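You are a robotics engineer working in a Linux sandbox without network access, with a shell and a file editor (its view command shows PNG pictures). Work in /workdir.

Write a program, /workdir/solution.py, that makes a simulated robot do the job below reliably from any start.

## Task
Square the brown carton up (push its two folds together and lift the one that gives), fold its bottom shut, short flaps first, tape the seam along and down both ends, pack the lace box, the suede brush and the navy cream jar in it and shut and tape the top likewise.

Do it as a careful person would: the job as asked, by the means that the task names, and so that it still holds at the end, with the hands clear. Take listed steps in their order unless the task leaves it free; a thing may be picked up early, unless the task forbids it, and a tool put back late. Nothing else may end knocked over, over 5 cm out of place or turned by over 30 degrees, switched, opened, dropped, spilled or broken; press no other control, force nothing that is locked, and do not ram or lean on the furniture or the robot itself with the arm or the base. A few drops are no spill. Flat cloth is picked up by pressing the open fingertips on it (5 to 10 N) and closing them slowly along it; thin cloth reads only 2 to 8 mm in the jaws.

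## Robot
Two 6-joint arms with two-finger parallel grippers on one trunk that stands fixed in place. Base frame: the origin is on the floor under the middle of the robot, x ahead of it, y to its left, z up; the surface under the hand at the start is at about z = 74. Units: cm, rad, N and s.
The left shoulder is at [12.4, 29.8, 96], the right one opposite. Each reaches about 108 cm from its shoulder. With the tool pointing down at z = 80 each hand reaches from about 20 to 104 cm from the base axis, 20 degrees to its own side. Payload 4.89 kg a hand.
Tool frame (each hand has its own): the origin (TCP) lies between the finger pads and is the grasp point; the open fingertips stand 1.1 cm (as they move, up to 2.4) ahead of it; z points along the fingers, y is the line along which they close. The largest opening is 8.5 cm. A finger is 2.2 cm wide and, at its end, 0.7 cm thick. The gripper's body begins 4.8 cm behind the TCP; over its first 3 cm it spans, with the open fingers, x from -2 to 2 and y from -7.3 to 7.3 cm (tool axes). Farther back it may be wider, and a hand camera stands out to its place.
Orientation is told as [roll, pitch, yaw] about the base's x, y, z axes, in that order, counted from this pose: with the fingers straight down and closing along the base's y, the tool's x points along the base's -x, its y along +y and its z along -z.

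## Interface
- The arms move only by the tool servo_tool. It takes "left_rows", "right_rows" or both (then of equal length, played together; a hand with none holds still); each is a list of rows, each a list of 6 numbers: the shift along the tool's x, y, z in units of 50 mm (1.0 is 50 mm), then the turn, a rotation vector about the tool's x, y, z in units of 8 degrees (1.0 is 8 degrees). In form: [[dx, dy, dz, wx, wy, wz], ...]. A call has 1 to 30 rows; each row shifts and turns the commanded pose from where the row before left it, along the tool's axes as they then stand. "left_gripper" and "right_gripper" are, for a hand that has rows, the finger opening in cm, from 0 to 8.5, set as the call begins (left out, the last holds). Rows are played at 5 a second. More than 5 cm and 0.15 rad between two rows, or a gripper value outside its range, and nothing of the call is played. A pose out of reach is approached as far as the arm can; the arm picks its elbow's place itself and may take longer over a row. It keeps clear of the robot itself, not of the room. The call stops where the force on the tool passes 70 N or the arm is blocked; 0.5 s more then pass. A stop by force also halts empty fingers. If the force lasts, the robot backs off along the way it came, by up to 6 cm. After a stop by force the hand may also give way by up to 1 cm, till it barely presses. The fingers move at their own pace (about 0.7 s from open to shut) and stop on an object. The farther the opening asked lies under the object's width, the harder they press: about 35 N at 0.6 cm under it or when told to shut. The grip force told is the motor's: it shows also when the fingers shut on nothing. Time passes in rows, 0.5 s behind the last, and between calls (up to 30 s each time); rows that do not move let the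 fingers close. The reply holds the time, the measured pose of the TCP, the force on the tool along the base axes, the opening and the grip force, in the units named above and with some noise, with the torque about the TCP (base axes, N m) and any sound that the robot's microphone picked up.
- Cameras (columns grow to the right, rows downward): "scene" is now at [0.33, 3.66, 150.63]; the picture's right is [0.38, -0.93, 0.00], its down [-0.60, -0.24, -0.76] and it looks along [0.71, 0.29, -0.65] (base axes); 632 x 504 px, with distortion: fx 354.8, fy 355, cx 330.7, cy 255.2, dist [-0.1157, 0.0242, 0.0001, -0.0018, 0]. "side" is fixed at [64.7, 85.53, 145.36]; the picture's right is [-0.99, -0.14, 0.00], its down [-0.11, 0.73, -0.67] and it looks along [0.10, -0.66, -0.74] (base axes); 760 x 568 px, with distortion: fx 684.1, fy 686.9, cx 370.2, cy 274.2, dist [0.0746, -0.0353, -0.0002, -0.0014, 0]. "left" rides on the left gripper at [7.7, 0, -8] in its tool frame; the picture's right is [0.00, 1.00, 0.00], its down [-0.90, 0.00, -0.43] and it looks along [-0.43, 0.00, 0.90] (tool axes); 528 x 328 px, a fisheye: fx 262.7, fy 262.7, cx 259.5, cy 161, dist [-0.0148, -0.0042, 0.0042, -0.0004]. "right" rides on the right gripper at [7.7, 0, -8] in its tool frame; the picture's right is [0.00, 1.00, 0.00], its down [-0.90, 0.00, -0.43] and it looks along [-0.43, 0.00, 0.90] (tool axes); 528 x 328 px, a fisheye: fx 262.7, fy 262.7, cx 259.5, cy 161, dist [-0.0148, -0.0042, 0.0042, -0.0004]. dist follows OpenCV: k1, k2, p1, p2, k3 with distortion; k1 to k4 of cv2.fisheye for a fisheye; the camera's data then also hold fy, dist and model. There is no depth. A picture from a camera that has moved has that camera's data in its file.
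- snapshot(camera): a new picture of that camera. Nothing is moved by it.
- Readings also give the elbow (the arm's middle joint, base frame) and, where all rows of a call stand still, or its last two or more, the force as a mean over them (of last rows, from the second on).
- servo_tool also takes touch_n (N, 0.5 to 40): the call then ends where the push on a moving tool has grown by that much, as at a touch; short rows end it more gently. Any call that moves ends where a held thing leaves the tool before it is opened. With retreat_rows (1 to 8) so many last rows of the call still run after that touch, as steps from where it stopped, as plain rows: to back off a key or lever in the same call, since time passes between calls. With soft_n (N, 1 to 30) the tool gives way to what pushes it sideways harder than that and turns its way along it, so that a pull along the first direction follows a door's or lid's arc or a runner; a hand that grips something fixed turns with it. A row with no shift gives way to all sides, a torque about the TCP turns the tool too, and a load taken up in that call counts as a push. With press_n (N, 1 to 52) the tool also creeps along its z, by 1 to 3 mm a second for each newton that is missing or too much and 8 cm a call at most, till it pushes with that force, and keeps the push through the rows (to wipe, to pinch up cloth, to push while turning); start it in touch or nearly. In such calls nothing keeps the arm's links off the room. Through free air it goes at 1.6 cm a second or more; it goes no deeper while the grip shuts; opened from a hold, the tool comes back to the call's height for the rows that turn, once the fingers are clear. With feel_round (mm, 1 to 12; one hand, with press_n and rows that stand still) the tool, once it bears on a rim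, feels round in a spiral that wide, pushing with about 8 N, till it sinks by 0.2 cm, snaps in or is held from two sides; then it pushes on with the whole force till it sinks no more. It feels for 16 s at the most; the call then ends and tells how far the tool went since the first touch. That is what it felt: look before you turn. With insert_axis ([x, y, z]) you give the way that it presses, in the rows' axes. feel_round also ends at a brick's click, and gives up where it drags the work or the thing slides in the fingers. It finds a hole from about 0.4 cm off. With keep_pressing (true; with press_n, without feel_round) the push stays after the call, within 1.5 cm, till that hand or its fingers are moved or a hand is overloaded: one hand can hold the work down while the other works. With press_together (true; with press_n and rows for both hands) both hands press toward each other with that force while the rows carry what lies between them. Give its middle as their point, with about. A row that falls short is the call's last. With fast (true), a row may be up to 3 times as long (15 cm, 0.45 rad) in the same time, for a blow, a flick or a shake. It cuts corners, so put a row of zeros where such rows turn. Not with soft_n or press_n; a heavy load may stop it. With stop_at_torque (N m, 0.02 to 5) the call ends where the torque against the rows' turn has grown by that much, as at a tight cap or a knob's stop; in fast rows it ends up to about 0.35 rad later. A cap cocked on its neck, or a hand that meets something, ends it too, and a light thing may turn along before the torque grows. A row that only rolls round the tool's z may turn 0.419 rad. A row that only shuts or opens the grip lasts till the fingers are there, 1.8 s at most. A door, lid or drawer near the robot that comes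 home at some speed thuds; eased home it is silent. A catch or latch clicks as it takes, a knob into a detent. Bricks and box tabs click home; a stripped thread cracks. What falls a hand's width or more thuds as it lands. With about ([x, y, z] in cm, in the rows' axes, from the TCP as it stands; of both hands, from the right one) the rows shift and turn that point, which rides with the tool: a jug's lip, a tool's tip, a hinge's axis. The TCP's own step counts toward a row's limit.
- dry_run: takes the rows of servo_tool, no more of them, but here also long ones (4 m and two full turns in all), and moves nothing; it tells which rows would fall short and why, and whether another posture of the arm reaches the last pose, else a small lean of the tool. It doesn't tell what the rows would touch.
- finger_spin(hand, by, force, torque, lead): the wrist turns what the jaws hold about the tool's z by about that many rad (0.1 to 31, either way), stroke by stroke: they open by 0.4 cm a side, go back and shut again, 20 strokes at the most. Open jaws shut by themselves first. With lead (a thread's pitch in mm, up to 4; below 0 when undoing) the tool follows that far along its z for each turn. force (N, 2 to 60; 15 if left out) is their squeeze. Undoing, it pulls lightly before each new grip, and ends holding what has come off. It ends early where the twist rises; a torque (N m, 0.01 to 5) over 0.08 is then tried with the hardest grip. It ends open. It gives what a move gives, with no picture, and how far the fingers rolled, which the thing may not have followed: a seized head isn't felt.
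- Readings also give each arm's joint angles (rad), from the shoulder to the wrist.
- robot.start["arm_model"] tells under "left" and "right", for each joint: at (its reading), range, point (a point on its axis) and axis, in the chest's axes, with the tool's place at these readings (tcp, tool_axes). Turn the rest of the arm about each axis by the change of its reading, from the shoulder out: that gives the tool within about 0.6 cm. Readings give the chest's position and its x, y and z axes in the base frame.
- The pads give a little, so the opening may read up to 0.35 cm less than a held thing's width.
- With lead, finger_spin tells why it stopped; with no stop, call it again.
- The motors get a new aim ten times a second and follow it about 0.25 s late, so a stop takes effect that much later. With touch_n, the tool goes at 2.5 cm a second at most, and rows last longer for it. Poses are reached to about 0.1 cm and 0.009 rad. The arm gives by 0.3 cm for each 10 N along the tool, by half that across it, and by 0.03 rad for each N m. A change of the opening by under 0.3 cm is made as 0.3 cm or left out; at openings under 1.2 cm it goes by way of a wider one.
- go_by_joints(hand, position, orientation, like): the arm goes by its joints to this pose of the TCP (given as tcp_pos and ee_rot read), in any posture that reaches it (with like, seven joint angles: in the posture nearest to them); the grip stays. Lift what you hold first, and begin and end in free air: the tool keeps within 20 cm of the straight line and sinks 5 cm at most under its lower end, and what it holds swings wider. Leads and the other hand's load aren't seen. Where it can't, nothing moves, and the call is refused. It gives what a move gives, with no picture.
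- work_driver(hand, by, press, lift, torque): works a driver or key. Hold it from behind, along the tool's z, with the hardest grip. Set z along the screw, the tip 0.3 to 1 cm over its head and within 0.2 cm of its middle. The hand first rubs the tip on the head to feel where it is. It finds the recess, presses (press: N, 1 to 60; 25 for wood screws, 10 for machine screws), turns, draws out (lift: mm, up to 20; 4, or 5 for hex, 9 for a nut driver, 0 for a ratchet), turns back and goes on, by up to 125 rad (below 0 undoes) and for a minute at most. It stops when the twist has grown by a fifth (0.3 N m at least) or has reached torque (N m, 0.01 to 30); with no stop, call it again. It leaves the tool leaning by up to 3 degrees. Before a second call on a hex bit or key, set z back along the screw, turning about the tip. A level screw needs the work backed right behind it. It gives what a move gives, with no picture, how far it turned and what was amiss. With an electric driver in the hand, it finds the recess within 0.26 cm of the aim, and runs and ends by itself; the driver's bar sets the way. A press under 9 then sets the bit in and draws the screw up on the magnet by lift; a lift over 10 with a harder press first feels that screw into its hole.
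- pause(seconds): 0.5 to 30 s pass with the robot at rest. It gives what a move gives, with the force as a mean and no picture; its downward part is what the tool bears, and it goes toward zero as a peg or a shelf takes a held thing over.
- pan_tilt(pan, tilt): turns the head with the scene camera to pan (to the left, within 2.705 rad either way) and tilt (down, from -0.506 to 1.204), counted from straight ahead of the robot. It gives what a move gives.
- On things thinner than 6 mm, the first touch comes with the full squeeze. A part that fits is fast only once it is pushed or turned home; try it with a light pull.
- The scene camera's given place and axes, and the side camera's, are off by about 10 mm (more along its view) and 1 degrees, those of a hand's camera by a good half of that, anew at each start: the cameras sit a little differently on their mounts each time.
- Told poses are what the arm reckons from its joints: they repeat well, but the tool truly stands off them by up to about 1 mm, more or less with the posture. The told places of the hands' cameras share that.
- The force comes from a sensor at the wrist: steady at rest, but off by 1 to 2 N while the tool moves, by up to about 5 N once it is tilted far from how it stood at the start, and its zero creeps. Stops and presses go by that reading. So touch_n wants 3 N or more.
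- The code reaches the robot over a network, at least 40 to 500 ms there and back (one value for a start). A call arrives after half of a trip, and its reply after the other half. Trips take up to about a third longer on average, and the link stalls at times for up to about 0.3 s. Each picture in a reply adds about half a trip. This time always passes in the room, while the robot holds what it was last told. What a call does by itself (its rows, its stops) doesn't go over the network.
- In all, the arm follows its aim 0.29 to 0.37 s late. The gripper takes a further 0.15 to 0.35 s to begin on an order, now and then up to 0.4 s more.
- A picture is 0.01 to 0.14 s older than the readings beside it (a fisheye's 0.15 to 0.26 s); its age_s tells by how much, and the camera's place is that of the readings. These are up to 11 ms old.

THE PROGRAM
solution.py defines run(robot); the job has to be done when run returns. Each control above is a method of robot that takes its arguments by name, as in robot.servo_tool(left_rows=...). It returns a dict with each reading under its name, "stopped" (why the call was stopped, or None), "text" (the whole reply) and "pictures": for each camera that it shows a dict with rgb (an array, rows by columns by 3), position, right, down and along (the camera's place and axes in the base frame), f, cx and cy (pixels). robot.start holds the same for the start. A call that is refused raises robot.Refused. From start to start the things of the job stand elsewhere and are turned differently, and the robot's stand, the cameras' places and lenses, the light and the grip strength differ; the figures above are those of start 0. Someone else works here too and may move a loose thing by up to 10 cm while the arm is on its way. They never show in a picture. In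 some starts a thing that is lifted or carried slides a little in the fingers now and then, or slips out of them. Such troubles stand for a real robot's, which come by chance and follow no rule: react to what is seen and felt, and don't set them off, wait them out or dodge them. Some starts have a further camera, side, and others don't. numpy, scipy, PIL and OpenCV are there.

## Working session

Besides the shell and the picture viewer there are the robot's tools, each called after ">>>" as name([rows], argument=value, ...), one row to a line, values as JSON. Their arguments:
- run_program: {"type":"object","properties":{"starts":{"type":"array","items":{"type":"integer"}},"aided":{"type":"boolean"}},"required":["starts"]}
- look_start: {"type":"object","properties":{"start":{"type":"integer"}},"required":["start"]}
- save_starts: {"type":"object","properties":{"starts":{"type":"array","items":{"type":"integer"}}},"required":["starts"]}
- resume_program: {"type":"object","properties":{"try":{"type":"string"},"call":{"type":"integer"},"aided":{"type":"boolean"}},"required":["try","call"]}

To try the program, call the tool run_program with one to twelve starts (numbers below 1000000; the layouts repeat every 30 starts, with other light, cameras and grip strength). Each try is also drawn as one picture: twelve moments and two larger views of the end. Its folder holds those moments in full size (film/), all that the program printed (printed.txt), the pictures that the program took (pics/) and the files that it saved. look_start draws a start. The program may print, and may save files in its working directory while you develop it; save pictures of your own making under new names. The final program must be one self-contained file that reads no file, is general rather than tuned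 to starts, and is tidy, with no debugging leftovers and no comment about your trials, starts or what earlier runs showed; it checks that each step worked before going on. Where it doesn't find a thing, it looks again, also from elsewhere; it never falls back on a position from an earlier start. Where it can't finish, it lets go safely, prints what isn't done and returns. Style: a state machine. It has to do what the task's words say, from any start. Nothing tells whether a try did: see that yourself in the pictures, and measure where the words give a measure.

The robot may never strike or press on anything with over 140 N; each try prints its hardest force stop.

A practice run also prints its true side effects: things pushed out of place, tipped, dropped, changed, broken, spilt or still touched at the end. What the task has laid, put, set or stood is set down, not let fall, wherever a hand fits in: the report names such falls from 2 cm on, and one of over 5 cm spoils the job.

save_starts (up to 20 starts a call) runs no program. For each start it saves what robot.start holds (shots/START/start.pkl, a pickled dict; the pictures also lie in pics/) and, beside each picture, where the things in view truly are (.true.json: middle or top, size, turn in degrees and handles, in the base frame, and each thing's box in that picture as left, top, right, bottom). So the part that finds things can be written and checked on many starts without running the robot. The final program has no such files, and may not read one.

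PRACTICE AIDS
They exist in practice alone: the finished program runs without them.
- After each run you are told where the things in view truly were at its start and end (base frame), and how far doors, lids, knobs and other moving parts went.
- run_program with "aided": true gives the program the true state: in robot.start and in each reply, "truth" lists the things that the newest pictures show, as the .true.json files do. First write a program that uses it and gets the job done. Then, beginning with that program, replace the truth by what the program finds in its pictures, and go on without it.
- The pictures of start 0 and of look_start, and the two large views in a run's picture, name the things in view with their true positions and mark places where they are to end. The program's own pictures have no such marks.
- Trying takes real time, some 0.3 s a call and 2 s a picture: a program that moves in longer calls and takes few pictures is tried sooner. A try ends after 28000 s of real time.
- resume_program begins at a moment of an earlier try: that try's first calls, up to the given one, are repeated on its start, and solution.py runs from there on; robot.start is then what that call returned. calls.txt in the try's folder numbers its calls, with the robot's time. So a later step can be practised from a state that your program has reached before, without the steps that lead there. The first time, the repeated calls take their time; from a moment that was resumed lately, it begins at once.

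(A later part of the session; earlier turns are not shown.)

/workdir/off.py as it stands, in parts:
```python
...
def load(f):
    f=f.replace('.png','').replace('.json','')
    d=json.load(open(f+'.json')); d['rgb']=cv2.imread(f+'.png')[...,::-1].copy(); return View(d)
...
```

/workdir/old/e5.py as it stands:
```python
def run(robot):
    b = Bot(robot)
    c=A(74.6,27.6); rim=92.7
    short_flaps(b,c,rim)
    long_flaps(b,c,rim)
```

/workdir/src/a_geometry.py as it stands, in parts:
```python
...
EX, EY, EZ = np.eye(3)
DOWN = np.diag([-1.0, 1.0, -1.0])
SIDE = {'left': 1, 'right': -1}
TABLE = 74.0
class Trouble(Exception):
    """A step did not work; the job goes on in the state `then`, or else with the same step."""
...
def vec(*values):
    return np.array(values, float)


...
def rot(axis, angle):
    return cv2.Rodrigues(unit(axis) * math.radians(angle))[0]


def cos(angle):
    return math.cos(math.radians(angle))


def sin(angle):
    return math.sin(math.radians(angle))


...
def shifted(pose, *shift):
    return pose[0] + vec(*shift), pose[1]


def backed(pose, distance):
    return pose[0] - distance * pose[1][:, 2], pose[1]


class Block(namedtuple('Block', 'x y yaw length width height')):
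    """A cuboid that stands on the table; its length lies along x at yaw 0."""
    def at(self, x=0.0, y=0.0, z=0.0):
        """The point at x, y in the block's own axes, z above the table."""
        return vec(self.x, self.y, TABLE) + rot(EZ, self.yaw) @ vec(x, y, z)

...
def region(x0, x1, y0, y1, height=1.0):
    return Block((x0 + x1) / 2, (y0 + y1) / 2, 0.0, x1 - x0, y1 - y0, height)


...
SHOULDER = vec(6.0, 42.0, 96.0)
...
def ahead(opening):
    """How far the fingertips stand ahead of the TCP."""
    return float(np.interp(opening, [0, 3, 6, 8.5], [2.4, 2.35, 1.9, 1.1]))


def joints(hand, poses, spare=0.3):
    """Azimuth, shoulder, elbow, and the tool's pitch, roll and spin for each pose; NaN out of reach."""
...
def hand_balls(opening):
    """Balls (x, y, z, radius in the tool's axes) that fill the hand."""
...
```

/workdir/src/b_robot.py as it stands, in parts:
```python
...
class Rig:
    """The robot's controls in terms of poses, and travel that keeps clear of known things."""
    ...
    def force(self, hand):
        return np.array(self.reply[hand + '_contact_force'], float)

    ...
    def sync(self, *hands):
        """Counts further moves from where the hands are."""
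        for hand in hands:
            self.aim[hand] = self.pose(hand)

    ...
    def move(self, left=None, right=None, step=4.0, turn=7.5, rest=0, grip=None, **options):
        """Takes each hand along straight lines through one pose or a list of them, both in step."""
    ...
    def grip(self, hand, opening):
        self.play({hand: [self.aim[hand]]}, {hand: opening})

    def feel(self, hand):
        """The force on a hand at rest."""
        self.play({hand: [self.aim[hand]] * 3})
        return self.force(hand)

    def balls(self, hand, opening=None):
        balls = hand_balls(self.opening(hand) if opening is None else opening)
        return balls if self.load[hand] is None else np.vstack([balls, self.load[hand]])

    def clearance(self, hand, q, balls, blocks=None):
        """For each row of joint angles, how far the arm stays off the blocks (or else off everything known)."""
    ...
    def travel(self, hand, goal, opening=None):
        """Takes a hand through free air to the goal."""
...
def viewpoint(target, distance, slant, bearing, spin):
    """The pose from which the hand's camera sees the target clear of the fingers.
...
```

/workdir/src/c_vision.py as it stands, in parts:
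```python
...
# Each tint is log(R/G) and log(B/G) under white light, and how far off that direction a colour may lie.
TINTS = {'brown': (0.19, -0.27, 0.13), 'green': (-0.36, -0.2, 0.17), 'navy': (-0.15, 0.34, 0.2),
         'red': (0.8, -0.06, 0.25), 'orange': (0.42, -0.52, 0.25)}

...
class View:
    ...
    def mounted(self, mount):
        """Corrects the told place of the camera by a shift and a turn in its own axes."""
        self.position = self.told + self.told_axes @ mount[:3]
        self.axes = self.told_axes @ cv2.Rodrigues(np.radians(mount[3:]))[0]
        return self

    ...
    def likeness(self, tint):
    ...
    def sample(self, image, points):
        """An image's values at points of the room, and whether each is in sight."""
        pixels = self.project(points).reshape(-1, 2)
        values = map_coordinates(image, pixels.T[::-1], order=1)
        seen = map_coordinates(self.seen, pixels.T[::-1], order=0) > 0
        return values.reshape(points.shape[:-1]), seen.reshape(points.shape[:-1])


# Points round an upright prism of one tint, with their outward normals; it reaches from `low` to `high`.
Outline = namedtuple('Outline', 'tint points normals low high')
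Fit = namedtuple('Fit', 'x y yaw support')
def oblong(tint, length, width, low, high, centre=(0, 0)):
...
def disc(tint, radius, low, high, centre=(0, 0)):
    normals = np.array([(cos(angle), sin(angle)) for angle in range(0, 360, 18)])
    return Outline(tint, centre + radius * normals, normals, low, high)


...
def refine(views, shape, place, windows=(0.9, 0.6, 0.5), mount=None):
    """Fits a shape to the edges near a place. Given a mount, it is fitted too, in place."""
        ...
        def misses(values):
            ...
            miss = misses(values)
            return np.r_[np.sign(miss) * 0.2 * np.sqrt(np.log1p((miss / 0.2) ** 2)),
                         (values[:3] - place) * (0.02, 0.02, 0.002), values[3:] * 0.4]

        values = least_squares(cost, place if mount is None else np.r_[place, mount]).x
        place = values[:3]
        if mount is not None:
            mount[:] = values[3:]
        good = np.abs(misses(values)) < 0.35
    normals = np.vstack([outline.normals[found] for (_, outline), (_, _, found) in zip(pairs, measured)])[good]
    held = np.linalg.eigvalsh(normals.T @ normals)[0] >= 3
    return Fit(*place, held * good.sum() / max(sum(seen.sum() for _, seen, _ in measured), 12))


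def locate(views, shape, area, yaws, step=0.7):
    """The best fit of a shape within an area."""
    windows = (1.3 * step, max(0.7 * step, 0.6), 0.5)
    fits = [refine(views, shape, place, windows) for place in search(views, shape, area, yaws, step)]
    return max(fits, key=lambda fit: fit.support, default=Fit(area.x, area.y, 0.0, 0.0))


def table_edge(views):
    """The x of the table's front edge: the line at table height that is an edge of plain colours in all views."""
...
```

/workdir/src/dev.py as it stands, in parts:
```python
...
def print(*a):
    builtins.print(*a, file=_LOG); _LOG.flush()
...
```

View /workdir/tmp/m1.png

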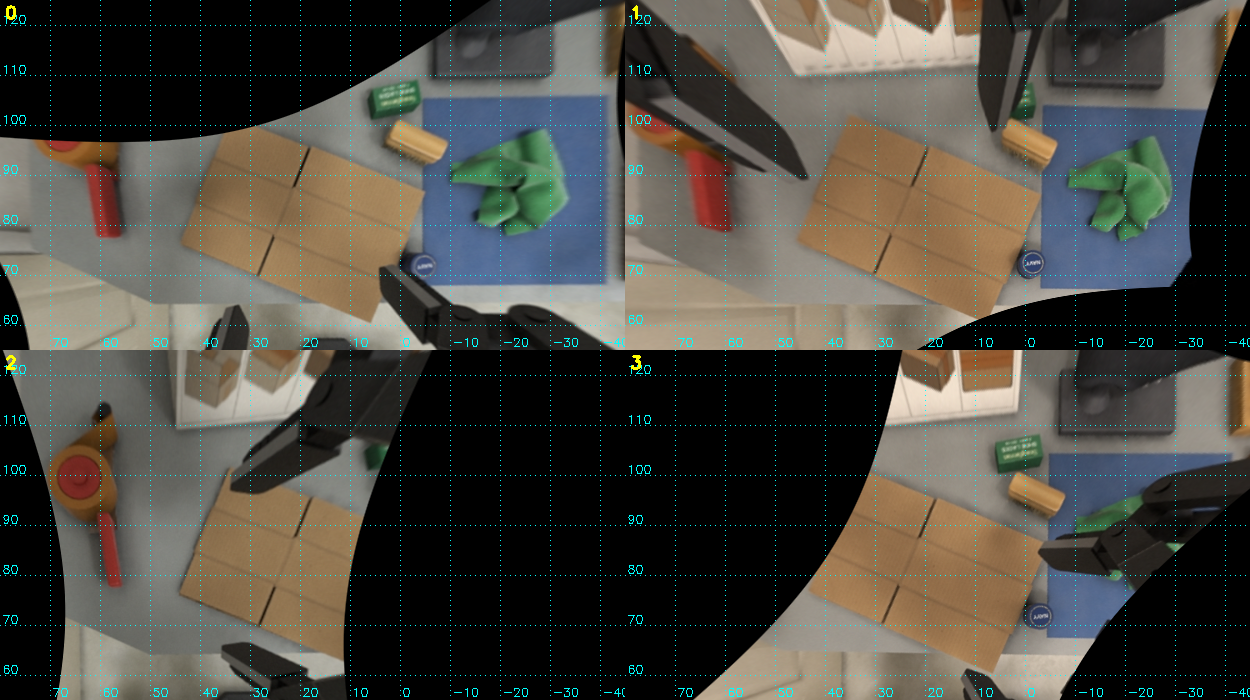

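```bash
cd /workdir && for r in runs/009* runs/010* runs/011* runs/012*; do echo == $r; grep -E "ANG|^15[0-9]|^1[0-9][0-9] |^92|squeeze|turned|down" $r/log.txt | tail -12 | cut -c1-215; done
```

```text
== runs/009_start3
   ANG {'left bottom flap': 0.0, 'front bottom flap': 0.2, 'left wall': 82.2, 'back bottom flap': 0.0, 'right bottom flap': -0.0, 'left top flap': 0.0, 'back wall': 97.8, 'back top flap': 0.0, 'front top flap': 0.2}
   ANG {'left bottom flap': 0.0, 'front bottom flap': 0.2, 'left wall': 89.6, 'back bottom flap': 0.0, 'right bottom flap': -0.0, 'left top flap': 0.0, 'back wall': 90.4, 'back top flap': 0.0, 'front top flap': 0.2,
   ANG {'left bottom flap': 0.0, 'front bottom flap': 0.2, 'left wall': 89.0, 'back bottom flap': 0.0, 'right bottom flap': -0.0, 'left top flap': 0.0, 'back wall': 91.0, 'back top flap': 0.0, 'front top flap': 0.2,
130 r 78.7 [82.27, 26.41, 86.63] F [-1.8, -0.2, 1.8] T [0.27, -0.13, -0.09] 8.53 dev [-0.14  0.12 -0.15]
   ANG {'left bottom flap': 0.0, 'front bottom flap': 0.2, 'left wall': 133.7, 'back bottom flap': 0.0, 'right bottom flap': -0.0, 'left top flap': 0.0, 'back wall': 46.3, 'back top flap': 0.0, 'front top flap': 0.2
   ANG {'left bottom flap': 0.0, 'front bottom flap': 0.4, 'left wall': 72.9, 'back bottom flap': 0.0, 'right bottom flap': -0.0, 'left top flap': 0.0, 'back wall': 107.1, 'back top flap': 0.0, 'front top flap': 0.2
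145 r 92.8 [82.43, 28.34, 86.54] F [-3.3, -10.8, 24.0] T [0.76, 0.03, 0.11] 8.64 dev [ 0.28 -0.65  2.41] right hand out of reach, approached as far as the arm can: row 11 (row 11: joint 3 at its end (1 is at the sho
   ANG {'left bottom flap': 0.0, 'front bottom flap': 0.4, 'left wall': 135.0, 'back bottom flap': 0.0, 'right bottom flap': -0.0, 'left top flap': 0.0, 'back wall': 45.0, 'back top flap': 0.0, 'front top flap': 0.2
   ANG {'left bottom flap': 0.0, 'front bottom flap': 0.4, 'left wall': 79.7, 'back bottom flap': 0.0, 'right bottom flap': -0.0, 'left top flap': 0.0, 'back wall': 100.3, 'back top flap': 0.0, 'front top flap': 0.2
160 r 106.4 [82.41, 28.25, 86.53] F [0.8, -10.0, 28.2] T [0.92, 0.07, -0.06] 8.64 dev [ 0.51 -2.68  5.7 ] right hand out of reach, approached as far as the arm can: row 11 (row 11: joint 3 at its end (1 is at the sh
   ANG {'left bottom flap': 0.0, 'front bottom flap': 0.4, 'left wall': 135.1, 'back bottom flap': 0.0, 'right bottom flap': -0.0, 'left top flap': 0.0, 'back wall': 45.0, 'back top flap': 0.0, 'front top flap': 0.2
   ANG {'left bottom flap': 0.0, 'front bottom flap': 0.7, 'left wall': 83.8, 'back bottom flap': 0.0, 'right bottom flap': -0.0, 'left top flap': 0.0, 'back wall': 96.3, 'back top flap': 0.0, 'front top flap': 0.2,
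== runs/010_start3
   ANG {'back wall': 87.8, 'right bottom flap': -0.0, 'back bottom flap': 0.0, 'back top flap': 0.0, 'front bottom flap': 0.7, 'front top flap': 0.2, 'left wall': 92.2, 'left bottom flap': 20.4, 'left top flap': 0.0
   ANG {'back wall': 88.0, 'right bottom flap': -0.0, 'back bottom flap': 0.0, 'back top flap': 0.0, 'front bottom flap': 0.7, 'front top flap': 0.2, 'left wall': 92.0, 'left bottom flap': 87.4, 'left top flap': 0.0
   ANG {'back wall': 87.8, 'right bottom flap': -0.0, 'back bottom flap': 0.0, 'back top flap': 0.0, 'front bottom flap': 0.7, 'front top flap': 0.2, 'left wall': 92.2, 'left bottom flap': 47.4, 'left top flap': 0.0
120 l 156.2 [77.97, 33.8, 83.39] F [-6.3, -7.4, -1.6] T [0.07, -0.22, 0.54] 0.0 dev [-0.17 -0.18  0.04]
   ANG {'back wall': 87.7, 'right bottom flap': -0.0, 'back bottom flap': 0.0, 'back top flap': 0.0, 'front bottom flap': 0.7, 'front top flap': 0.2, 'left wall': 92.3, 'left bottom flap': 109.2, 'left top flap': 0.
   ANG {'back wall': 87.8, 'right bottom flap': -0.0, 'back bottom flap': 0.0, 'back top flap': 0.0, 'front bottom flap': 0.7, 'front top flap': 0.2, 'left wall': 92.2, 'left bottom flap': 101.5, 'left top flap': 0.
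145 l 174.5 [80.15, 35.49, 83.4] F [-4.3, -7.2, -0.8] T [0.1, -0.2, 0.52] 0.0 dev [-0.09 -0.07  0.05]
   ANG {'back wall': 87.6, 'right bottom flap': -0.0, 'back bottom flap': 0.0, 'back top flap': 0.0, 'front bottom flap': 0.7, 'front top flap': 0.2, 'left wall': 92.4, 'left bottom flap': 132.5, 'left top flap': 0.
   ANG {'back wall': 87.8, 'right bottom flap': -0.0, 'back bottom flap': 0.0, 'back top flap': 0.1, 'front bottom flap': 0.7, 'front top flap': 0.2, 'left wall': 92.2, 'left bottom flap': 74.8, 'left top flap': 0.0
   ANG {'back wall': 87.8, 'right bottom flap': -0.0, 'back bottom flap': 0.0, 'back top flap': 0.1, 'front bottom flap': 0.7, 'front top flap': 0.2, 'left wall': 92.2, 'left bottom flap': 74.8, 'left top flap': 0.0
   ANG {'back wall': 91.4, 'right bottom flap': -0.0, 'back bottom flap': 0.0, 'back top flap': 0.1, 'front bottom flap': 0.7, 'front top flap': 0.2, 'left wall': 88.6, 'left bottom flap': 74.8, 'left top flap': 0.0
   ANG {'back wall': 91.4, 'right bottom flap': -0.0, 'back bottom flap': 0.0, 'back top flap': 0.1, 'front bottom flap': 0.7, 'front top flap': 0.2, 'left wall': 88.6, 'left bottom flap': 74.8, 'left top flap': 0.0
== runs/011_start3
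   ANG {'left bottom flap': 0.0, 'front bottom flap': 0.0, 'left wall': 2.0, 'back bottom flap': 0.7, 'right bottom flap': -0.3, 'left top flap': 0.0, 'back wall': 178.0, 'front top flap': 0.1, 'back top flap': 0.0}
   ANG {'left bottom flap': 0.0, 'front bottom flap': 0.0, 'left wall': 2.0, 'back bottom flap': 0.7, 'right bottom flap': -0.3, 'left top flap': 0.0, 'back wall': 178.0, 'front top flap': 0.1, 'back top flap': 0.0}
157 r 41.8 [71.37, 30.55, 81.74] F [-3.2, -0.8, 0.3] T [0.08, -0.25, -0.12] 8.53 dev [-0.03 -0.03 -0.02]
   ANG {'left bottom flap': 0.3, 'front bottom flap': -0.0, 'left wall': 2.0, 'back bottom flap': 0.7, 'right bottom flap': -0.3, 'left top flap': 0.0, 'back wall': 178.0, 'front top flap': 0.1, 'back top flap': 0.0
92 r 46.5 [71.79, 17.68, 89.37] F [-1.4, -1.4, -1.2] T [0.29, -0.09, -0.13] 8.53 dev [-0.01  0.01  0.02]
   ANG {'left bottom flap': 0.2, 'front bottom flap': 0.2, 'left wall': 2.0, 'back bottom flap': 0.7, 'right bottom flap': -0.3, 'left top flap': 0.0, 'back wall': 178.0, 'front top flap': 0.3, 'back top flap': 0.3}
squeeze l 57.9 [70.06, 41.39, 84.7] F [-2.0, -2.2, -1.6] T [-0.01, -0.24, 0.36] 5.98 dev [0.09 0.04 0.03]
squeeze r 57.9 [69.92, 13.58, 84.67] F [-6.3, -0.5, 1.2] T [0.07, 0.0, -0.47] 6.05 dev [-0.05 -0.07 -0.  ]
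turned l 62.5 [76.41, 41.35, 90.13] F [-1.2, 1.0, -1.9] T [-0.19, -0.05, 0.12] 5.98 dev [ 0.04 -0.    0.  ]
turned r 62.5 [76.35, 13.54, 90.11] F [1.6, -1.9, -1.9] T [0.33, 0.29, 0.05] 6.05 dev [-0.02 -0.11 -0.02]
down l 65.3 [76.41, 41.37, 88.59] F [-1.2, 1.6, -1.9] T [-0.25, -0.04, 0.15] 5.98 dev [ 0.04  0.02 -0.04]
down r 65.3 [76.34, 13.57, 88.63] F [1.9, -2.1, -1.8] T [0.35, 0.32, 0.08] 6.05 dev [-0.03 -0.08  0.  ]
== runs/012_start3
   ANG bbf=1 btf=0 bw=117 fbf=0 ftf=0 lbf=0 ltf=0 lw=63 rbf=-0 [[71.2, 37.6, 74.2], -90.0, 0]
   ANG bbf=1 btf=0 bw=97 fbf=0 ftf=1 lbf=0 ltf=0 lw=83 rbf=-0 [[71.2, 37.6, 74.2], -90.0, 0]
157 r 45.2 [71.8, 30.08, 86.79] F [-5.0, -2.4, 7.7] T [0.28, -0.19, -0.07] 8.57 dev [0. 0. 0.] stops so far: 1, the hardest at 73 N stopped in row 16 (right hand): the force on the tool passed its limit at 73 N (the
   ANG bbf=1 btf=0 bw=45 fbf=0 ftf=1 lbf=0 ltf=0 lw=135 rbf=-0 rtf=-0 rw=135 [[71.2, 37.6, 74.2], -90.0, 0]
92 r 50.4 [71.83, 17.68, 89.42] F [-2.6, -0.9, 3.6] T [0.41, -0.1, -0.12] 8.53 dev [0.03 0.01 0.07] stops so far: 1, the hardest at 73 N
   ANG bbf=1 btf=0 bw=95 fbf=0 ftf=1 lbf=0 ltf=0 lw=85 rbf=-0 rtf=-0 rw=85 [[72.0, 27.2, 74.2], -89.0, 0]
squeeze l 61.6 [69.95, 41.72, 84.68] F [-2.0, 6.7, -2.2] T [-0.1, -0.25, 0.43] 6.08 dev [-0.02  0.37  0.01]
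squeeze r 61.6 [70.1, 13.3, 84.58] F [-6.5, -9.7, 2.7] T [0.17, 0.02, -0.56] 6.05 dev [ 0.13 -0.35 -0.09] stops so far: 1, the hardest at 73 N
turned l 66.3 [76.33, 41.78, 90.11] F [-1.2, 9.8, -2.7] T [-0.18, 0.02, 0.03] 6.08 dev [-0.04  0.43 -0.02]
turned r 66.3 [76.53, 13.33, 89.97] F [2.0, -10.0, -2.3] T [0.17, 0.24, 0.13] 6.05 dev [ 0.16 -0.32 -0.16] stops so far: 1, the hardest at 73 N
down l 69.7 [76.43, 41.82, 88.85] F [0.0, 10.9, 3.0] T [-0.19, -0.02, 0.05] 6.01 dev [0.06 0.47 0.22]
down r 69.7 [76.52, 13.38, 88.7] F [0.9, -9.6, 2.1] T [0.26, 0.32, 0.15] 6.08 dev [ 0.15 -0.27  0.07] stops so far: 1, the hardest at 73 N
```

```bash
cd /workdir && grep -E "^(20|45|85|92|over|0.2|-0.2|-0.6|gone|158) |ANG" runs/016*/log.txt | cut -c1-150 | tail -28; echo; cut -c1-170 runs/021*/log.txt | head -24
```

```text
   ANG bbf=-2 btf=-0 bw=92 fbf=-2 ftf=1 lbf=151 ltf=0 lw=88 rbf=155 rtf=-0 rw=88 [[65.9, 28.3, 87.6], -91.0, 90]
   ANG bbf=-2 btf=-0 bw=92 fbf=-2 ftf=1 lbf=83 ltf=0 lw=88 rbf=85 rtf=-0 rw=88 [[66.0, 28.3, 87.6], -91.0, 90]
20 l 100.5 [82.44, 37.68, 101.34] F [5.7, 3.7, -1.1] T [-0.17, -0.16, 0.04] 0.0 dev [0.07 0.2  0.1 ]
20 r 100.5 [65.47, 27.57, 100.44] F [-11.1, -3.8, 1.3] T [0.06, -0.17, -0.34] 0.0 dev [-0.19 -0.02  0.06]
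   ANG bbf=15 btf=0 bw=91 fbf=14 ftf=1 lbf=84 ltf=0 lw=89 rbf=85 rtf=-0 rw=89 [[66.1, 27.7, 87.6], -87.0, 90]
45 l 103.6 [79.71, 37.61, 100.31] F [5.2, 2.6, 0.4] T [-0.14, -0.11, 0.04] 0.0 dev [0.11 0.13 0.16]
45 r 103.6 [68.07, 27.68, 99.34] F [-11.4, -1.3, 4.8] T [0.05, -0.1, -0.32] 0.0 dev [-0.2   0.09  0.25]
   ANG bbf=38 btf=0 bw=90 fbf=37 ftf=1 lbf=86 ltf=0 lw=90 rbf=86 rtf=-0 rw=90 [[66.2, 27.4, 87.6], -85.0, 90]
85 l 106.9 [76.9, 37.53, 96.16] F [2.4, 0.3, 2.2] T [-0.29, -0.08, 0.07] 0.0 dev [0.01 0.05 0.23]
85 r 106.9 [70.33, 27.71, 96.13] F [-7.5, 1.7, 6.9] T [0.11, -0.07, -0.24] 0.0 dev [-0.2   0.12  0.38]
   ANG bbf=80 btf=1 bw=90 fbf=79 ftf=0 lbf=89 ltf=0 lw=90 rbf=89 rtf=-0 rw=90 [[66.2, 27.2, 87.6], -84.0, 90]
92 l 110.0 [76.8, 37.55, 95.3] F [0.5, 0.6, 2.1] T [-0.23, -0.09, 0.07] 0.0 dev [0.02 0.07 0.22]
92 r 110.0 [70.56, 27.71, 95.31] F [-6.7, 1.6, 6.5] T [0.1, -0.13, -0.32] 0.0 dev [-0.14  0.12  0.31]
   ANG bbf=87 btf=1 bw=90 fbf=88 ftf=0 lbf=90 ltf=0 lw=90 rbf=90 rtf=-0 rw=90 [[66.3, 27.2, 87.6], -84.0, 90]
over l 113.2 [76.77, 37.52, 95.25] F [-0.9, -0.2, 1.5] T [-0.24, -0.08, 0.07] 0.0 dev [-0.01  0.04  0.17]
over r 113.2 [75.2, 30.23, 95.82] F [-4.5, -0.5, 3.9] T [0.1, -0.16, -0.31] 0.0 dev [-0.06  0.01  0.1 ]
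0.2 l 115.1 [76.72, 37.53, 95.17] F [-1.3, 0.7, 0.8] T [-0.26, -0.04, 0.04] 0.0 dev [-0.06  0.05  0.09]
0.2 r 115.1 [75.22, 30.21, 95.29] F [-3.0, 0.1, 5.5] T [0.11, -0.15, -0.29] 0.0 dev [-0.04 -0.01  0.17]
   ANG bbf=89 btf=0 bw=92 fbf=82 ftf=1 lbf=90 ltf=0 lw=88 rbf=90 rtf=-0 rw=88 [[66.8, 27.3, 87.6], -81.0, 90]
-0.2 l 117.5 [76.75, 37.52, 95.11] F [-0.9, 1.2, -1.4] T [-0.21, -0.1, 0.04] 0.0 dev [-0.03  0.04  0.03]
-0.2 r 117.5 [75.24, 30.22, 95.1] F [-3.7, -0.2, 7.7] T [0.14, -0.2, -0.28] 0.0 dev [-0.02 -0.    0.38]
   ANG bbf=90 btf=0 bw=92 fbf=83 ftf=1 lbf=90 ltf=0 lw=88 rbf=90 rtf=-0 rw=88 [[66.8, 27.3, 87.6], -81.0, 90]
-0.6 l 120.2 [76.74, 37.51, 95.12] F [-0.9, 0.8, -1.6] T [-0.17, -0.11, 0.04] 0.0 dev [-0.04  0.03  0.04]
-0.6 r 120.2 [75.23, 30.2, 95.02] F [-4.1, 0.0, 12.8] T [0.13, -0.25, -0.33] 0.0 dev [-0.03 -0.02  0.7 ]
   ANG bbf=90 btf=-0 bw=92 fbf=83 ftf=1 lbf=90 ltf=0 lw=88 rbf=90 rtf=-0 rw=88 [[66.8, 27.3, 87.6], -81.0, 90]
gone l 123.2 [71.62, 52.59, 107.08] F [-1.1, 0.9, -1.7] T [-0.18, -0.12, 0.04] 0.0 dev [-0.16  0.11  0.  ]
gone r 123.2 [75.21, 30.2, 95.02] F [-4.1, -1.0, 13.2] T [0.12, -0.24, -0.32] 0.0 dev [-0.05 -0.02  0.7 ]
   ANG bbf=90 btf=-0 bw=92 fbf=83 ftf=1 lbf=90 ltf=0 lw=88 rbf=90 rtf=-0 rw=88 [[66.7, 27.3, 87.6], -81.0, 90]

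(-13.5, -5.5, -30, 5, 0) roller -13.55 -5.49 F -8.2 -3.5 -1.2 T [-0.83, -0.13, 0.21] RF [-4.6  0.3 13.1]
(-13.5, 0, -30, 5, 0) roller -13.01 0.34 F -5.9 -2.2 -2.0 T [-0.23, -0.05, 0.27] RF [-4.3  0.1 13.2] heard: rip
(-11, 1.1, 5, 0, -6) roller -10.80 1.06 F -2.1 2.2 -0.5 T [0.35, 0.02, 0.19] RF [-4.8 -0.2 12.9] heard: rip
(11.3, 1.1, 55, 0, -6) roller 11.25 1.01 F -2.6 1.4 -1.8 T [-0.78, -0.41, 0.26] RF [-4.3 -0.4 13.4]
(13.7, -0.6, 55) roller 13.72 -0.51 F -1.8 -5.3 -1.4 T [0.46, -0.1, 0.26] RF [-4.5 -0.5 13.3]
(13.4, -0.6, 55, 0, 0) roller 13.60 -0.66 F 0.1 -5.5 -1.6 T [0.63, -0.15, 0.25] RF [-4.4 -0.7 13.6]
(13.4, -0.6, 55, -3, 0) roller 13.54 -0.65 F 1.8 -4.9 -1.5 T [0.96, -0.09, 0.28] RF [-4.5 -1.  13.4]
(13.4, -0.6, 55, -6, 0) roller 13.48 -0.62 F 3.5 -5.3 -1.1 T [1.14, -0.14, 0.24] RF [-4.5 -1.  13.6] heard: rip
(13.4, -5.5, 55, -6, 0) roller 13.49 -5.50 F 4.4 -4.8 -1.3 T [1.26, -0.07, 0.23] RF [-4.4 -1.2 13.6] heard: rip
   ANG bbf=90 btf=-0 bw=92 fbf=90 ftf=2 lbf=90 ltf=0 lw=88 rbf=90 rtf=-0 rw=88 [[66.6, 27.3, 87.6], -81.0, 90]
(13.4, -5.5, 48, -5, 0) roller 13.42 -5.47 F 2.6 -6.2 -1.3 T [1.11, -0.11, 0.14] RF [-4.5 -1.1 13.6]
(13.4, -5.5, 42, -5, 0) roller 13.49 -5.45 F 4.6 -5.1 -1.2 T [1.26, -0.05, 0.01] RF [-4.2 -1.4 13.6] heard: snap
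(13.4, -5.5, 36, -5, 0) roller 13.68 -5.39 F 6.8 -3.2 -0.5 T [1.49, 0.05, -0.04] RF [-4.4 -2.1 13.9]
(13.4, -5.5, 30, -5, 0) roller 13.90 -5.15 F 10.1 1.3 -0.3 T [1.56, 0.21, -0.17] RF [-4.6 -3.7 13.3]
(13.4, -5.5, 24, -5, 0) roller 14.21 -4.86 F 13.6 7.3 0.1 T [1.91, 0.14, 0.02] RF [-4.4 -5.  13.3]
   ANG bbf=90 btf=-0 bw=92 fbf=90 ftf=2 lbf=90 ltf=0 lw=88 rbf=90 rtf=-0 rw=88 [[66.7, 27.1, 87.6], -82.0, 90]
(15, -5.5, 26) roller 14.90 -5.35 F -1.3 -4.5 -1.3 T [0.39, -0.1, 0.16] RF [-4.3 -4.7 13.6]
(18, -5.5, 26) roller 17.88 -5.35 F -1.6 -4.6 -0.9 T [0.4, -0.07, 0.18] RF [-4.2 -4.5 13.5]
(24, -3, 26) roller 23.89 -2.95 F -1.6 -4.3 -1.0 T [0.4, -0.03, 0.14] RF [-4.2 -4.1 13.7]
(30, 25, 26) roller 29.94 25.10 F -1.2 -4.9 -1.2 T [0.37, -0.12, 0.13] RF [-4.  -4.  13.8]
   ANG bbf=90 btf=-0 bw=92 fbf=90 ftf=1 lbf=90 ltf=0 lw=88 rbf=90 rtf=-0 rw=88 [[66.7, 27.1, 87.6], -82.0, 90]
    bc inside {'top': [75.3, 28.4, 92.1], 'yaw': -82.0}
    red tape gun {'centre': [70.2, 59.6, 132.9], 'yaw': -82.0, 'tilt': 90}
```

```bash
cd /workdir && python3 - <<'EOF'
s=open('src/b_robot.py').read()
s=s.replace('''    def balls(self, hand, opening=None):''','''    def press(self, hand, direction, force, reach, zero=None):
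        """Moves a hand along a direction till it pushes with about that force; returns the unloaded reading."""
        zero = self.feel(hand) if zero is None else zero
        give = 0.04 + 0.1 * (self.load[hand] is not None) * (1 - (direction @ self.aim[hand][1][:, 2]) ** 2)
        gone = 0.0
        while gone < reach:
            missing = force - (zero - self.force(hand)) @ direction
            if abs(missing) < 0.2 * force:
                return zero
            step = float(np.clip(missing * give, -0.8, 0.8))
            self.move(**{hand: shifted(self.aim[hand], *(step * direction))}, rest=3)
            gone += abs(step)
        raise Trouble(f'the {hand} hand does not find the surface that it should press on')

    def balls(self, hand, opening=None):''')
open('src/b_robot.py','w').write(s)
s=open('src/c_vision.py').read()
s=s.replace("""TINTS = {'brown': (0.19, -0.27, 0.13), 'green': (-0.36, -0.2, 0.17), 'navy': (-0.15, 0.34, 0.2),
         'red': (0.8, -0.06, 0.25), 'orange': (0.42, -0.52, 0.25)}""","""TINTS = {'brown': (0.19, -0.27, 0.13), 'green': (-0.36, -0.2, 0.17), 'navy': (-0.15, 0.34, 0.2),
         'blue': (-0.22, 0.32, 0.2), 'red': (0.8, -0.06, 0.25), 'orange': (0.42, -0.52, 0.25)}""")
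s=s.replace("Outline = namedtuple('Outline', 'tint points normals low high')","Outline = namedtuple('Outline', 'tint points normals low high tolerance', defaults=[0.35])")
s=s.replace("        good = np.abs(misses(values)) < 0.35\n","        good = np.abs(misses(values)) < shape[0].tolerance\n")
s+='''

def mat_edge(views, edge):
    """The y of the blue mat's left edge."""
    ys = np.arange(-25, 25, 0.5)
    points = np.stack(np.broadcast_arrays(edge + np.arange(6, 38)[:, None], ys, TABLE), axis=-1)
    samples = [view.sample(view.likeness('blue'), points) for view in views]
    blue = sum((like * seen).sum(0) for like, seen in samples) / (sum(seen.sum(0) for _, seen in samples) + 1)
    return ys[blue > 0.45].max(initial=ys[0])
'''
open('src/c_vision.py','w').write(s)
EOF
cat > src/d_things.py <<'EOF'


# ---------------------------------------------------------------- the things of the job

# The carton's extent in x, y and z in each stance, and the x and z of the middle of its walls.
STANCES = {'flat': (27.2, 40.9, 1.4, 0.0, 0.7),
           'squared': (27.2, 24.6, 17.6, 0.0, 8.8),
           'bottom open': (17.6, 24.6, 27.2, 0.0, 13.6),
           'bottom shut': (17.6, 24.6, 18.9, 0.0, 13.6),
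           'on its side': (18.9, 24.6, 17.6, 4.15, 8.8),
           'top open': (17.6, 24.6, 18.9, 0.0, 5.3),
           'top shut': (17.6, 24.6, 10.6, 0.0, 5.3)}
HALF_WALL = 5.1


def carton_shape(stance):
    length, width, height = STANCES[stance][:3]
    outline = oblong('brown', length, width, 0.0, height)
    if stance == 'flat':
        y = outline.points[:, 1]
        return [outline._replace(low=np.interp(y, [-20.5, -3.5], [0.6, 0]), high=np.interp(y, [3.5, 20.5], [1.4, 0.8]))]
    return [outline._replace(tolerance=0.5 if 'shut' in stance else 1.0)]


# `slot` is the item's place in the carton: clear of the short flaps' swing, with room for the hand over it.
# There the hand is turned by `spin` and tilted by `tilt` about the line along which it closes.
Item = namedtuple('Item', 'size shape grip_height slot spin tilt')
ITEMS = {'lace box': Item((8.5, 4.2, 2.6), [oblong('green', 8.5, 4.2, 0.0, 2.6)], 0.5, (2.7, 3.5), 0, 0),
         'suede brush': Item((10.0, 3.6, 4.0), [oblong('brown', 10.1, 3.7, 1.5, 3.8)], 1.3, (2.3, -2.3), 0, 0),
         'navy cream jar': Item((4.8, 4.8, 4.2), [disc('navy', 2.05, 4.2, 4.2)], 1.3, (-5.1, 1.7), 180, 10)}

# The tape gun as it lies, in its own axes: x from handle to nose, z up from the table.
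GUN = 'tape gun'
GUN_SHAPE = [oblong('red', 12.4, 2.2, 1.3, 4.5, (-9.15, -1.8)), disc('red', 3.6, 5.3, 5.3, (3.8, 1.0))]
GUN_GRIP, GUN_ROLLER = vec(-8.5, -1.8, 2.9), vec(14.15, -5.05, 2.9)
GUN_TOOL = rot(EY, -45) @ DOWN @ rot(EZ, 180)
GUN_BALLS = np.array([(x, -1.8, 2.9, 2.0) for x in (-13.5, -10, -6.5, -3)] + [(14, -4.5, 2.9, 2.8), (11, -2.5, 2.9, 2.8)]
                     + [(3.8 + 3 * cos(a), 1 + 3 * sin(a), 2.9, 2.8) for a in range(0, 360, 60)])


def gun_blocks(gun):
    return [Block(*gun.at(-9.35, -1.8)[:2], gun.yaw, 12.0, 2.2, 4.6), Block(*gun.at(6, 0)[:2], gun.yaw, 18.7, 12.5, 5.8)]


# ---------------------------------------------------------------- poses of the hands

def fingertip(point, axes):
    """Shut fingers whose lowest edge is at the point."""
    return point - axes @ vec(-1.1 * np.clip(8 * axes[2, 0], -1, 1), 0, ahead(0)), axes


def two_fingers(hand, point, tilt, turn=np.eye(3)):
    """Open fingers side by side, camera outward, that touch an end of the carton at the point."""
    axes = turn @ rot(EX, -SIDE[hand] * tilt) @ rot(EZ, -SIDE[hand] * 90) @ DOWN
    return point - axes @ vec(-1.1, 0, ahead(6)), axes


def one_jaw(point, roll):
    """The right hand, wide open and rolled, with the tip of its lower finger at the point."""
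    axes = rot(EX, roll) @ DOWN
    return point - axes @ vec(0, -4.25, ahead(8.5)), axes


def on_corner(hinge, angle, roll, pitch, squeeze=0.4):
    """The right hand, wide open, with a finger on each of the two walls that meet at the rising fold."""
    wall, normal = vec(0, -cos(angle), sin(angle)), vec(0, -sin(angle), -cos(angle))
    axes = rot(EX, roll) @ rot(EY, -pitch) @ DOWN
    lower, upper = (axes @ vec(1.1, y, ahead(8.5)) for y in (-4.25, 4.25))
    fold = hinge + 17 * wall
    place = np.linalg.solve([normal, EZ, EX], [normal @ (fold - lower) + 0.35, fold[2] + 0.35 - upper[2], fold[0] - lower[0]])
    return place - squeeze * wall, axes


def on_flap(hinge, inward, angle, radius, axes):
    """Shut fingers on the outer face of a flap that is folded in by the angle."""
    along, normal = EZ * cos(angle) + inward * sin(angle), EZ * sin(angle) - inward * cos(angle)
    off = 0.2 + 1.1 * abs(normal @ axes[:, 0]) + 0.7 * abs(normal @ axes[:, 1])
    return hinge + radius * along + off * normal - ahead(0) * axes[:, 2], axes


def pointing(azimuth, dip):
    """Tool axes that point toward the azimuth and down by the dip, with the camera on top."""
    return rot(EZ, azimuth) @ rot(EY, dip - 90) @ rot(EZ, 180) @ DOWN


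def on_item(name, block, spin, tilt, along=0.0):
    """The pose that holds an item across its width."""
    item = ITEMS[name]
    axes = rot(EZ, block.yaw + spin) @ rot(EY, tilt) @ DOWN
    low = ahead(item.size[1]) * cos(tilt) + 1.1 * abs(sin(tilt))
    return block.at(along, 0, item.grip_height + low), axes
EOF
cat > src/e_job.py <<'EOF'


# ---------------------------------------------------------------- the job

PARKED = {'left': (vec(46, 52, 106), DOWN), 'right': (vec(46, -22, 106), DOWN)}
HOLDING = pointing(30, 33) @ rot(EZ, 10)


class Job:
    """What is known of the bench, and one method for each state; each returns the next state."""

    def __init__(self, robot):
        self.rig = Rig(robot, self.obstacles)
        self.mounts = {hand: np.zeros(6) for hand in SIDE}
        self.furniture = [region(48, 140, -80, 90, 14), region(93, 140, -80, 90, 32)]
        self.edge = self.station = self.carton = self.stance = None
        self.things = {}
        self.held = dict.fromkeys(SIDE)
        self.gun_home = None
        self.end = 'bottom'
        self.done = []
        self.visits = Counter()

    # ------------------------------------------------------------ what is where

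    def obstacles(self, *without):
        blocks = self.furniture + ([] if self.carton is None or 'carton' in without else [self.carton])
        for name, block in self.things.items():
            if name not in without and name not in self.held.values():
                blocks = blocks + (gun_blocks(block) if name == GUN else [block])
        return blocks

    def set_carton(self, stance, x, y, yaw=0.0):
        self.stance, self.carton = stance, Block(x, y, yaw, *STANCES[stance][:3])

    def picture(self, hand):
        return self.rig.picture(hand).mounted(self.mounts[hand])

    def look(self, hand, target, distance, bearing=None, slant=0):
        """A picture of the target from as near the wished direction as the arm safely gets."""
        rig = self.rig
        wish = rot(rot(EZ, bearing or 0) @ EY, slant) @ EZ
        ways = [(0, 0)] + list(itertools.product((10, 20, 30, 42, 55), range(0, 360, 30)))
        options = [(viewpoint(target, distance, lean, toward, spin), rot(rot(EZ, toward) @ EY, lean) @ EZ)
                   for lean, toward in ways for spin in range(0, 360, 30)]
        q = joints(hand, [pose for pose, _ in options], 1.0)
        effort = np.linalg.norm((q - joints(hand, [rig.aim[hand]], None)) * (1, 1, 1, 1, 1, 0.4), axis=1)
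        cost = effort + 5 * np.array([np.linalg.norm(direction - wish) for _, direction in options])
        for index in np.argsort(np.nan_to_num(cost, nan=1e3))[:np.isfinite(cost).sum()]:
            pose, direction = options[index]
            sight = target + np.linspace(3, distance, 12)[:, None] * direction
            hidden = self.carton is not None and self.carton.distance(target) > 1 > self.carton.distance(sight).min()
            if not hidden and q[index, 3] < 0.5 and rig.clearance(hand, q[index, None], rig.balls(hand))[0] > 3:
                rig.travel(hand, pose)
                return self.picture(hand)
        raise Trouble(f'the {hand} camera has no view of {target.round()}')

    def sight_carton(self, *stances):
        """Looks for the carton in one of the stances and notes where it is."""
        for bearing, slant, distance in ((180, 0, 28), (150, 25, 30), (210, 25, 36)):
            distance += 8 * (stances[0] == 'flat')
            view = self.look('left', self.carton.at(z=STANCES[stances[0]][2]), distance, bearing, slant)
            area = Block(*self.carton[:3], 26, 26, 0)
            fits = {stance: locate([view], carton_shape(stance), area, self.carton.yaw + np.arange(-36, 37, 6), 1.4)
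                    for stance in stances}
            stance = max(fits, key=lambda stance: fits[stance].support)
            if fits[stance].support > 0.6:
                self.set_carton(stance, *fits[stance][:3])
                return self.carton
        raise Trouble(f'the carton is not seen {stances[0]}')

    def recognise(self, name, views, area):
        """Notes where a thing is if the views show it within the area."""
        if name == GUN:
            fit, size = locate(views, GUN_SHAPE, area, range(-60, 61, 6)), (30.7, 12.5, 5.8)
        else:
            size = ITEMS[name].size
            fit = locate(views, ITEMS[name].shape, area, range(0, 180 if size[0] > size[1] else 1, 12))
        if fit.support > 0.55:
            self.things[name] = Block(*fit[:3], *size)
        return fit.support > 0.55

    def bench(self, name):
        """The part of the table where a thing may lie."""
        return region(self.edge, self.edge + 44, *((35, 85) if name == GUN else (-25, 60)))

    def find(self, name):
        """Looks closely at a thing: where it was last, then from other sides, then all over the table."""
        distance = 32 if name == GUN else 25

        def close_look(bearing, slant):
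            last = self.things[name]
            target = last.at(-4 * (name == GUN), 0, last.height)
            view = self.look('left', target, distance, bearing, slant)
            return self.recognise(name, [view], Block(*target[:2], 0, 28, 28, 0)) and math.dist(last[:2], self.things[name][:2])

        for bearing, slant in ((180, 0), (120, 25), (240, 25)):
            moved = name in self.things and close_look(bearing, slant)
            if moved is not False and (moved < 4 or close_look(180, 0) is not False):
                return self.things[name]
        for x, y in ((12, 0), (30, 5), (30, 35), (15, 58)):
            view = self.look('left', vec(self.edge + x, y, TABLE), 36)
            if self.recognise(name, [view], self.bench(name)) and close_look(180, 0) is not False:
                return self.things[name]
        raise Trouble(f'the {name} is not found')

    def park(self, hand):
        if np.linalg.norm(self.rig.pose(hand)[0] - PARKED[hand][0]) > 3:
            self.rig.travel(hand, PARKED[hand], 8.5)

    # ------------------------------------------------------------ finding everything

    def survey(self):
        """Finds the bench and the things on it, and the true places of the cameras from the flat carton."""
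        stops = {'left': (((76, 34), 42, 20, 180, 0), ((80, 52), 38, 10, 180, -90),
                          ((80, 22), 38, 8, 180, -165), ((84, 10), 34, 15, 170, 100)),
                 'right': (((78, 16), 40, 25, 215, 20), ((78, 16), 38, 15, 230, -120), ((78, 20), 38, 20, 240, 110))}
        views, fits, again = {}, {}, self.visits['survey'] - 1
        for hand, other in (('right', 'left'), ('left', 'right')):
            self.park(other)
            views[hand] = []
            for target, distance, slant, bearing, spin in stops[hand]:
                self.rig.travel(hand, viewpoint(vec(*target, TABLE), distance + 2 * again, slant + 4 * again, bearing, spin))
                views[hand].append(self.rig.picture(hand))
            shape = carton_shape('flat')
            rough = locate(views[hand], shape, region(58, 102, 8, 50), range(-45, 46, 5), 1.6)
            self.mounts[hand] = np.zeros(6)
            fits[hand] = refine(views[hand], shape, np.array(rough[:3]), (2, 1.2, 0.7, 0.5), self.mounts[hand])
            if fits[hand].support < 0.65:
                raise Trouble(f'the {hand} camera does not show the flat carton')
        self.edge, contrast = table_edge(views['left'] + views['right'])
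        if contrast < 2.5:
            raise Trouble('the edge of the table is not seen')
        edge, mat = self.edge, mat_edge(views['left'] + views['right'], self.edge)
        self.furniture = [region(edge + 43, 160, -90, 50, 32), region(edge + 39, 160, -90, mat - 3, 22),
                          region(edge + 12, edge + 35, -90, mat - 4.5, 4.5), region(edge, 160, -90, mat - 36, 14)]
        self.set_carton('flat', *fits['left'][:3])
        for name in (*ITEMS, GUN):
            if not self.recognise(name, views['left'], self.bench(name)):
                self.find(name)
        x = edge + 10.5
        self.station = vec(x, min(32, math.sqrt(97.5 ** 2 - (x - SHOULDER[0]) ** 2) - SHOULDER[1]))
        return 'align'

    # ------------------------------------------------------------ making room

    def berth(self, flat):
        """Where the flat carton should lie: square to the table's edge, where both arms reach its folds."""
        x, gun = self.edge + 4.5, gun_blocks(self.things[GUN])

        def merit(y):
            way = [flat._replace(x=flat.x + (x - flat.x) * k, y=flat.y + (y - flat.y) * k, yaw=flat.yaw * (1 - k))
                   for k in (0.2, 0.4, 0.6, 0.8, 1)]
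            items = min(block.gap(self.things[name]) for block in way for name in ITEMS)
            tool = min(block.gap(part) for block in way + [region(x - 4, x + 4, y + 20, y + 23.5)] for part in gun)
            return min(items, 1) + 3 * min(tool, 1) - 0.05 * abs(y - self.station[1] - 3)

        return flat._replace(x=x, y=max(np.arange(20, 42, 0.5), key=merit), yaw=0.0)

    def align(self):
        """Draws the flat carton to its berth under the fingertips of both hands."""
        rig = self.rig
        flat = self.sight_carton('flat')
        goal = self.berth(flat)
        if abs(goal.x - flat.x) < 1.2 and abs(goal.y - flat.y) < 2.5 and abs(flat.yaw) < 3:
            return 'gather'
        touch = {'left': ((-1.5, 12, 1.1), rot(EY, -10) @ DOWN), 'right': ((-1.5, -13, 1.3), rot(EZ, 40) @ rot(EY, -30) @ DOWN)}

        def tips(block, height):
            return {hand: shifted(fingertip(block.at(*at), axes), 0, 0, height) for hand, (at, axes) in touch.items()}

        for hand, pose in tips(flat, 6).items():
            rig.travel(hand, pose, 0)
        rig.move(**tips(flat, 0.5), rest=3)
        for hand in SIDE:
            rig.press(hand, -EZ, 6, 1.6, rig.force(hand))
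        depth = {hand: rig.aim[hand][0][2] - pose[0][2] for hand, pose in tips(flat, 0).items()}
        rig.move(**{hand: shifted(pose, 0, 0, depth[hand]) for hand, pose in tips(goal, 0).items()}, step=1.2, rest=2)
        self.carton = goal
        rig.move(**tips(goal, 7))
        self.park('right')
        return 'align'

    def grasps(self, name, block, hands, tilts, blocks):
        """The ways to take an item that are in reach and clear of the blocks, best first."""
        length, width, _ = ITEMS[name].size
        spins = range(0, 360, 180 if length > width else 15)
        found = []
        for hand, spin, tilt in itertools.product(hands, spins, tilts):
            pose = on_item(name, block, spin, tilt)
            q = joints(hand, [pose, backed(pose, 3), backed(pose, 7), shifted(pose, 0, 0, 5.5)], 0.6)
            if np.isnan(q).any():
                continue
            for opening in (width + 2.8, width + 1.4):
                gap = self.rig.clearance(hand, q, hand_balls(opening), blocks + [region(0, 200, -90, 90, 0)]).min()
                if gap > 0.2:
                    cost = abs(tilt) / 20 + 0.3 * abs(q[0, 5]) - opening + width + 0.5 * (hand == 'right')
                    others = self.rig.clearance(hand, q, hand_balls(opening), blocks).min()
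                    found.append((cost - min(others, 2), Grasp(hand, spin, tilt, opening)))
                    break
        return [grasp for _, grasp in sorted(found)]

    def packing_grasps(self, name, block, carton):
        later = list(ITEMS)[:list(ITEMS).index(name)]
        blocks = self.obstacles('carton', name, *later) + [carton._replace(length=19.5, width=26.5)]
        return self.grasps(name, block, ['left'], [ITEMS[name].tilt], blocks)

    def well_placed(self, name, block):
        """Whether an item is out of the way of the work on the carton and can be taken for packing."""
        (x, y), carton = self.station, self.carton
        zones = [region(x - 30, x + 11.5, y - 19.5, y + 25)]
        if self.stance == 'flat':
            zones += [region(x - 30, carton.x + 7.5, min(carton.y - 26.5, y - 22), y), carton]
            carton = Block(x, y, 0.0, *STANCES['top open'][:3])
        return all(block.gap(zone) > 0 for zone in zones) and bool(self.packing_grasps(name, block, carton))

    def relocate(self, name):
        """Moves an item to a free place behind the carton, or pulls it nearer. Tells whether there is a way."""
        block, blocks = self.things[name], self.obstacles(name)
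        others = [other for key, other in self.things.items() if key != name]
        spots = [block._replace(x=self.edge + x, y=y) for x in np.arange(24, 36, 1.5) for y in np.arange(10, 50, 2.0)]
        spots.sort(key=lambda spot: math.dist(spot[:2], block[:2]) + 0.5 * math.dist(spot[:2], SHOULDER[:2]))
        for grasp in self.grasps(name, block, SIDE, range(-55, 36, 5), blocks)[:12]:
            for spot, turn in itertools.product(spots, (0, 20, -20, 45, -45, 90, -90)):
                spot = spot._replace(yaw=block.yaw + turn)
                if all(spot.gap(other) > 3.2 for other in others) and spot.gap(self.carton) > 2:
                    there = self.grasps(name, spot._replace(yaw=spot.yaw + grasp.spin), [grasp.hand], [grasp.tilt], blocks)
                    if any(way.spin == 0 for way in there) and self.well_placed(name, spot):
                        self.pick(name, grasp)
                        self.put(name, on_item(name, spot, grasp.spin, grasp.tilt), grasp.hand, grasp.opening)
                        self.things[name] = spot
                        return True
        return False

    def pull(self, name):
        """Slides an item toward the left shoulder under the shut fingers. Tells whether there is a way."""
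        rig, block, blocks = self.rig, self.things[name], self.obstacles(name)
        home = math.degrees(math.atan2(*(SHOULDER - block.at())[1::-1]))
        for length, swerve, dip, lean in itertools.product((10, 6), (0, -20, -40, 20, -60), (60, 50, 40, 32), (0, 14, -14)):
            shift, axes = rot(EZ, home + swerve) @ vec(length, 0, 0), pointing(home + 180, dip) @ rot(EZ, lean)
            start = fingertip(block.at(z=block.height), axes)
            way = [shifted(start, *(shift * k)) for k in (0, 0.5, 1)]
            q = joints('left', way + [shifted(start, 0, 0, 3), shifted(start, 0, 0, -0.5)], 0.3)
            trail = [block._replace(x=block.x + shift[0] * k, y=block.y + shift[1] * k) for k in (0.25, 0.5, 0.75, 1)]
            if (not np.isnan(q).any() and rig.clearance('left', q, hand_balls(0), blocks).min() > 0.5
                    and all(part.gap(other) > 0.3 for part in trail for other in blocks)):
                rig.travel('left', shifted(start, 0, 0, 3), 0)
                rig.move(left=shifted(start, 0, 0, 0.6), rest=3)
                rig.press('left', -EZ, 4.5, 1.8, rig.force('left'))
                rig.move(left=shifted(rig.aim['left'], *shift), step=0.8, rest=2)
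                self.things[name] = trail[-1]
                rig.move(left=shifted(rig.aim['left'], 0, 0, 4))
                rig.grip('left', 8.5)
                return True
        return False

    def gather(self):
        """Moves the items that lie in the way, or too far off to be packed past the standing carton."""
        misplaced = [name for name in ITEMS if not self.well_placed(name, self.things[name])]
        if not misplaced:
            return 'square'
        for action, name in itertools.product((self.relocate, self.pull), sorted(misplaced, key=lambda name: self.things[name].x)):
            if self.well_placed(name, self.find(name)) or action(name):
                self.park('right')
                self.find(name)
                return 'gather'
        raise Trouble(f'there is no way to move the {misplaced[0]}')

    # ------------------------------------------------------------ taking and putting

    def pick(self, name, grasp):
        rig, hand, block = self.rig, grasp.hand, self.things[name]
        if hand == 'right':
            self.park('left')
        pose = on_item(name, block, grasp.spin, grasp.tilt)
        rig.travel(hand, backed(pose, 7), grasp.opening)
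        if refine([self.picture(hand)], ITEMS[name].shape, np.array(block[:3]), (0.8,)).support < 0.4:
            raise Trouble(f'the {name} is no longer where it was')
        if rig.move(**{hand: pose}, step=0.5, touch_n=10):
            raise Trouble(f'the fingers meet something beside the {name}')
        rig.grip(hand, block.width - 1)
        if abs(rig.opening(hand) - block.width) > 0.7:
            rig.grip(hand, grasp.opening)
            raise Trouble(f'the {name} is not in the fingers')
        middles = [block.at(x * (block.length - block.width) / 2, 0, block.height / 2) for x in (-1, 0, 1)]
        self.hold(hand, name, np.c_[middles, [max(block.width, block.height) / 2 + 0.2] * 3])
        rig.move(**{hand: shifted(pose, 0, 0, 5.5)}, step=1.5)

    def hold(self, hand, name, balls):
        p, axes = self.rig.aim[hand]
        self.held[hand] = name
        self.rig.load[hand] = np.c_[(balls[:, :3] - p) @ axes, balls[:, 3]]

    def let_go(self, hand, opening):
        self.rig.grip(hand, opening)
        self.held[hand] = self.rig.load[hand] = None

    def put(self, name, pose, hand, opening, above=5.5):
        """Lowers a held item till it stands, lets go and draws the hand back."""
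        rig = self.rig
        rig.travel(hand, shifted(pose, 0, 0, above))
        rig.move(**{hand: shifted(pose, 0, 0, -1.2)}, step=0.5, touch_n=5)
        if rig.pose(hand)[0][2] > pose[0][2] + 1.2:
            raise Trouble(f'the {name} meets something on its way down')
        self.let_go(hand, opening)
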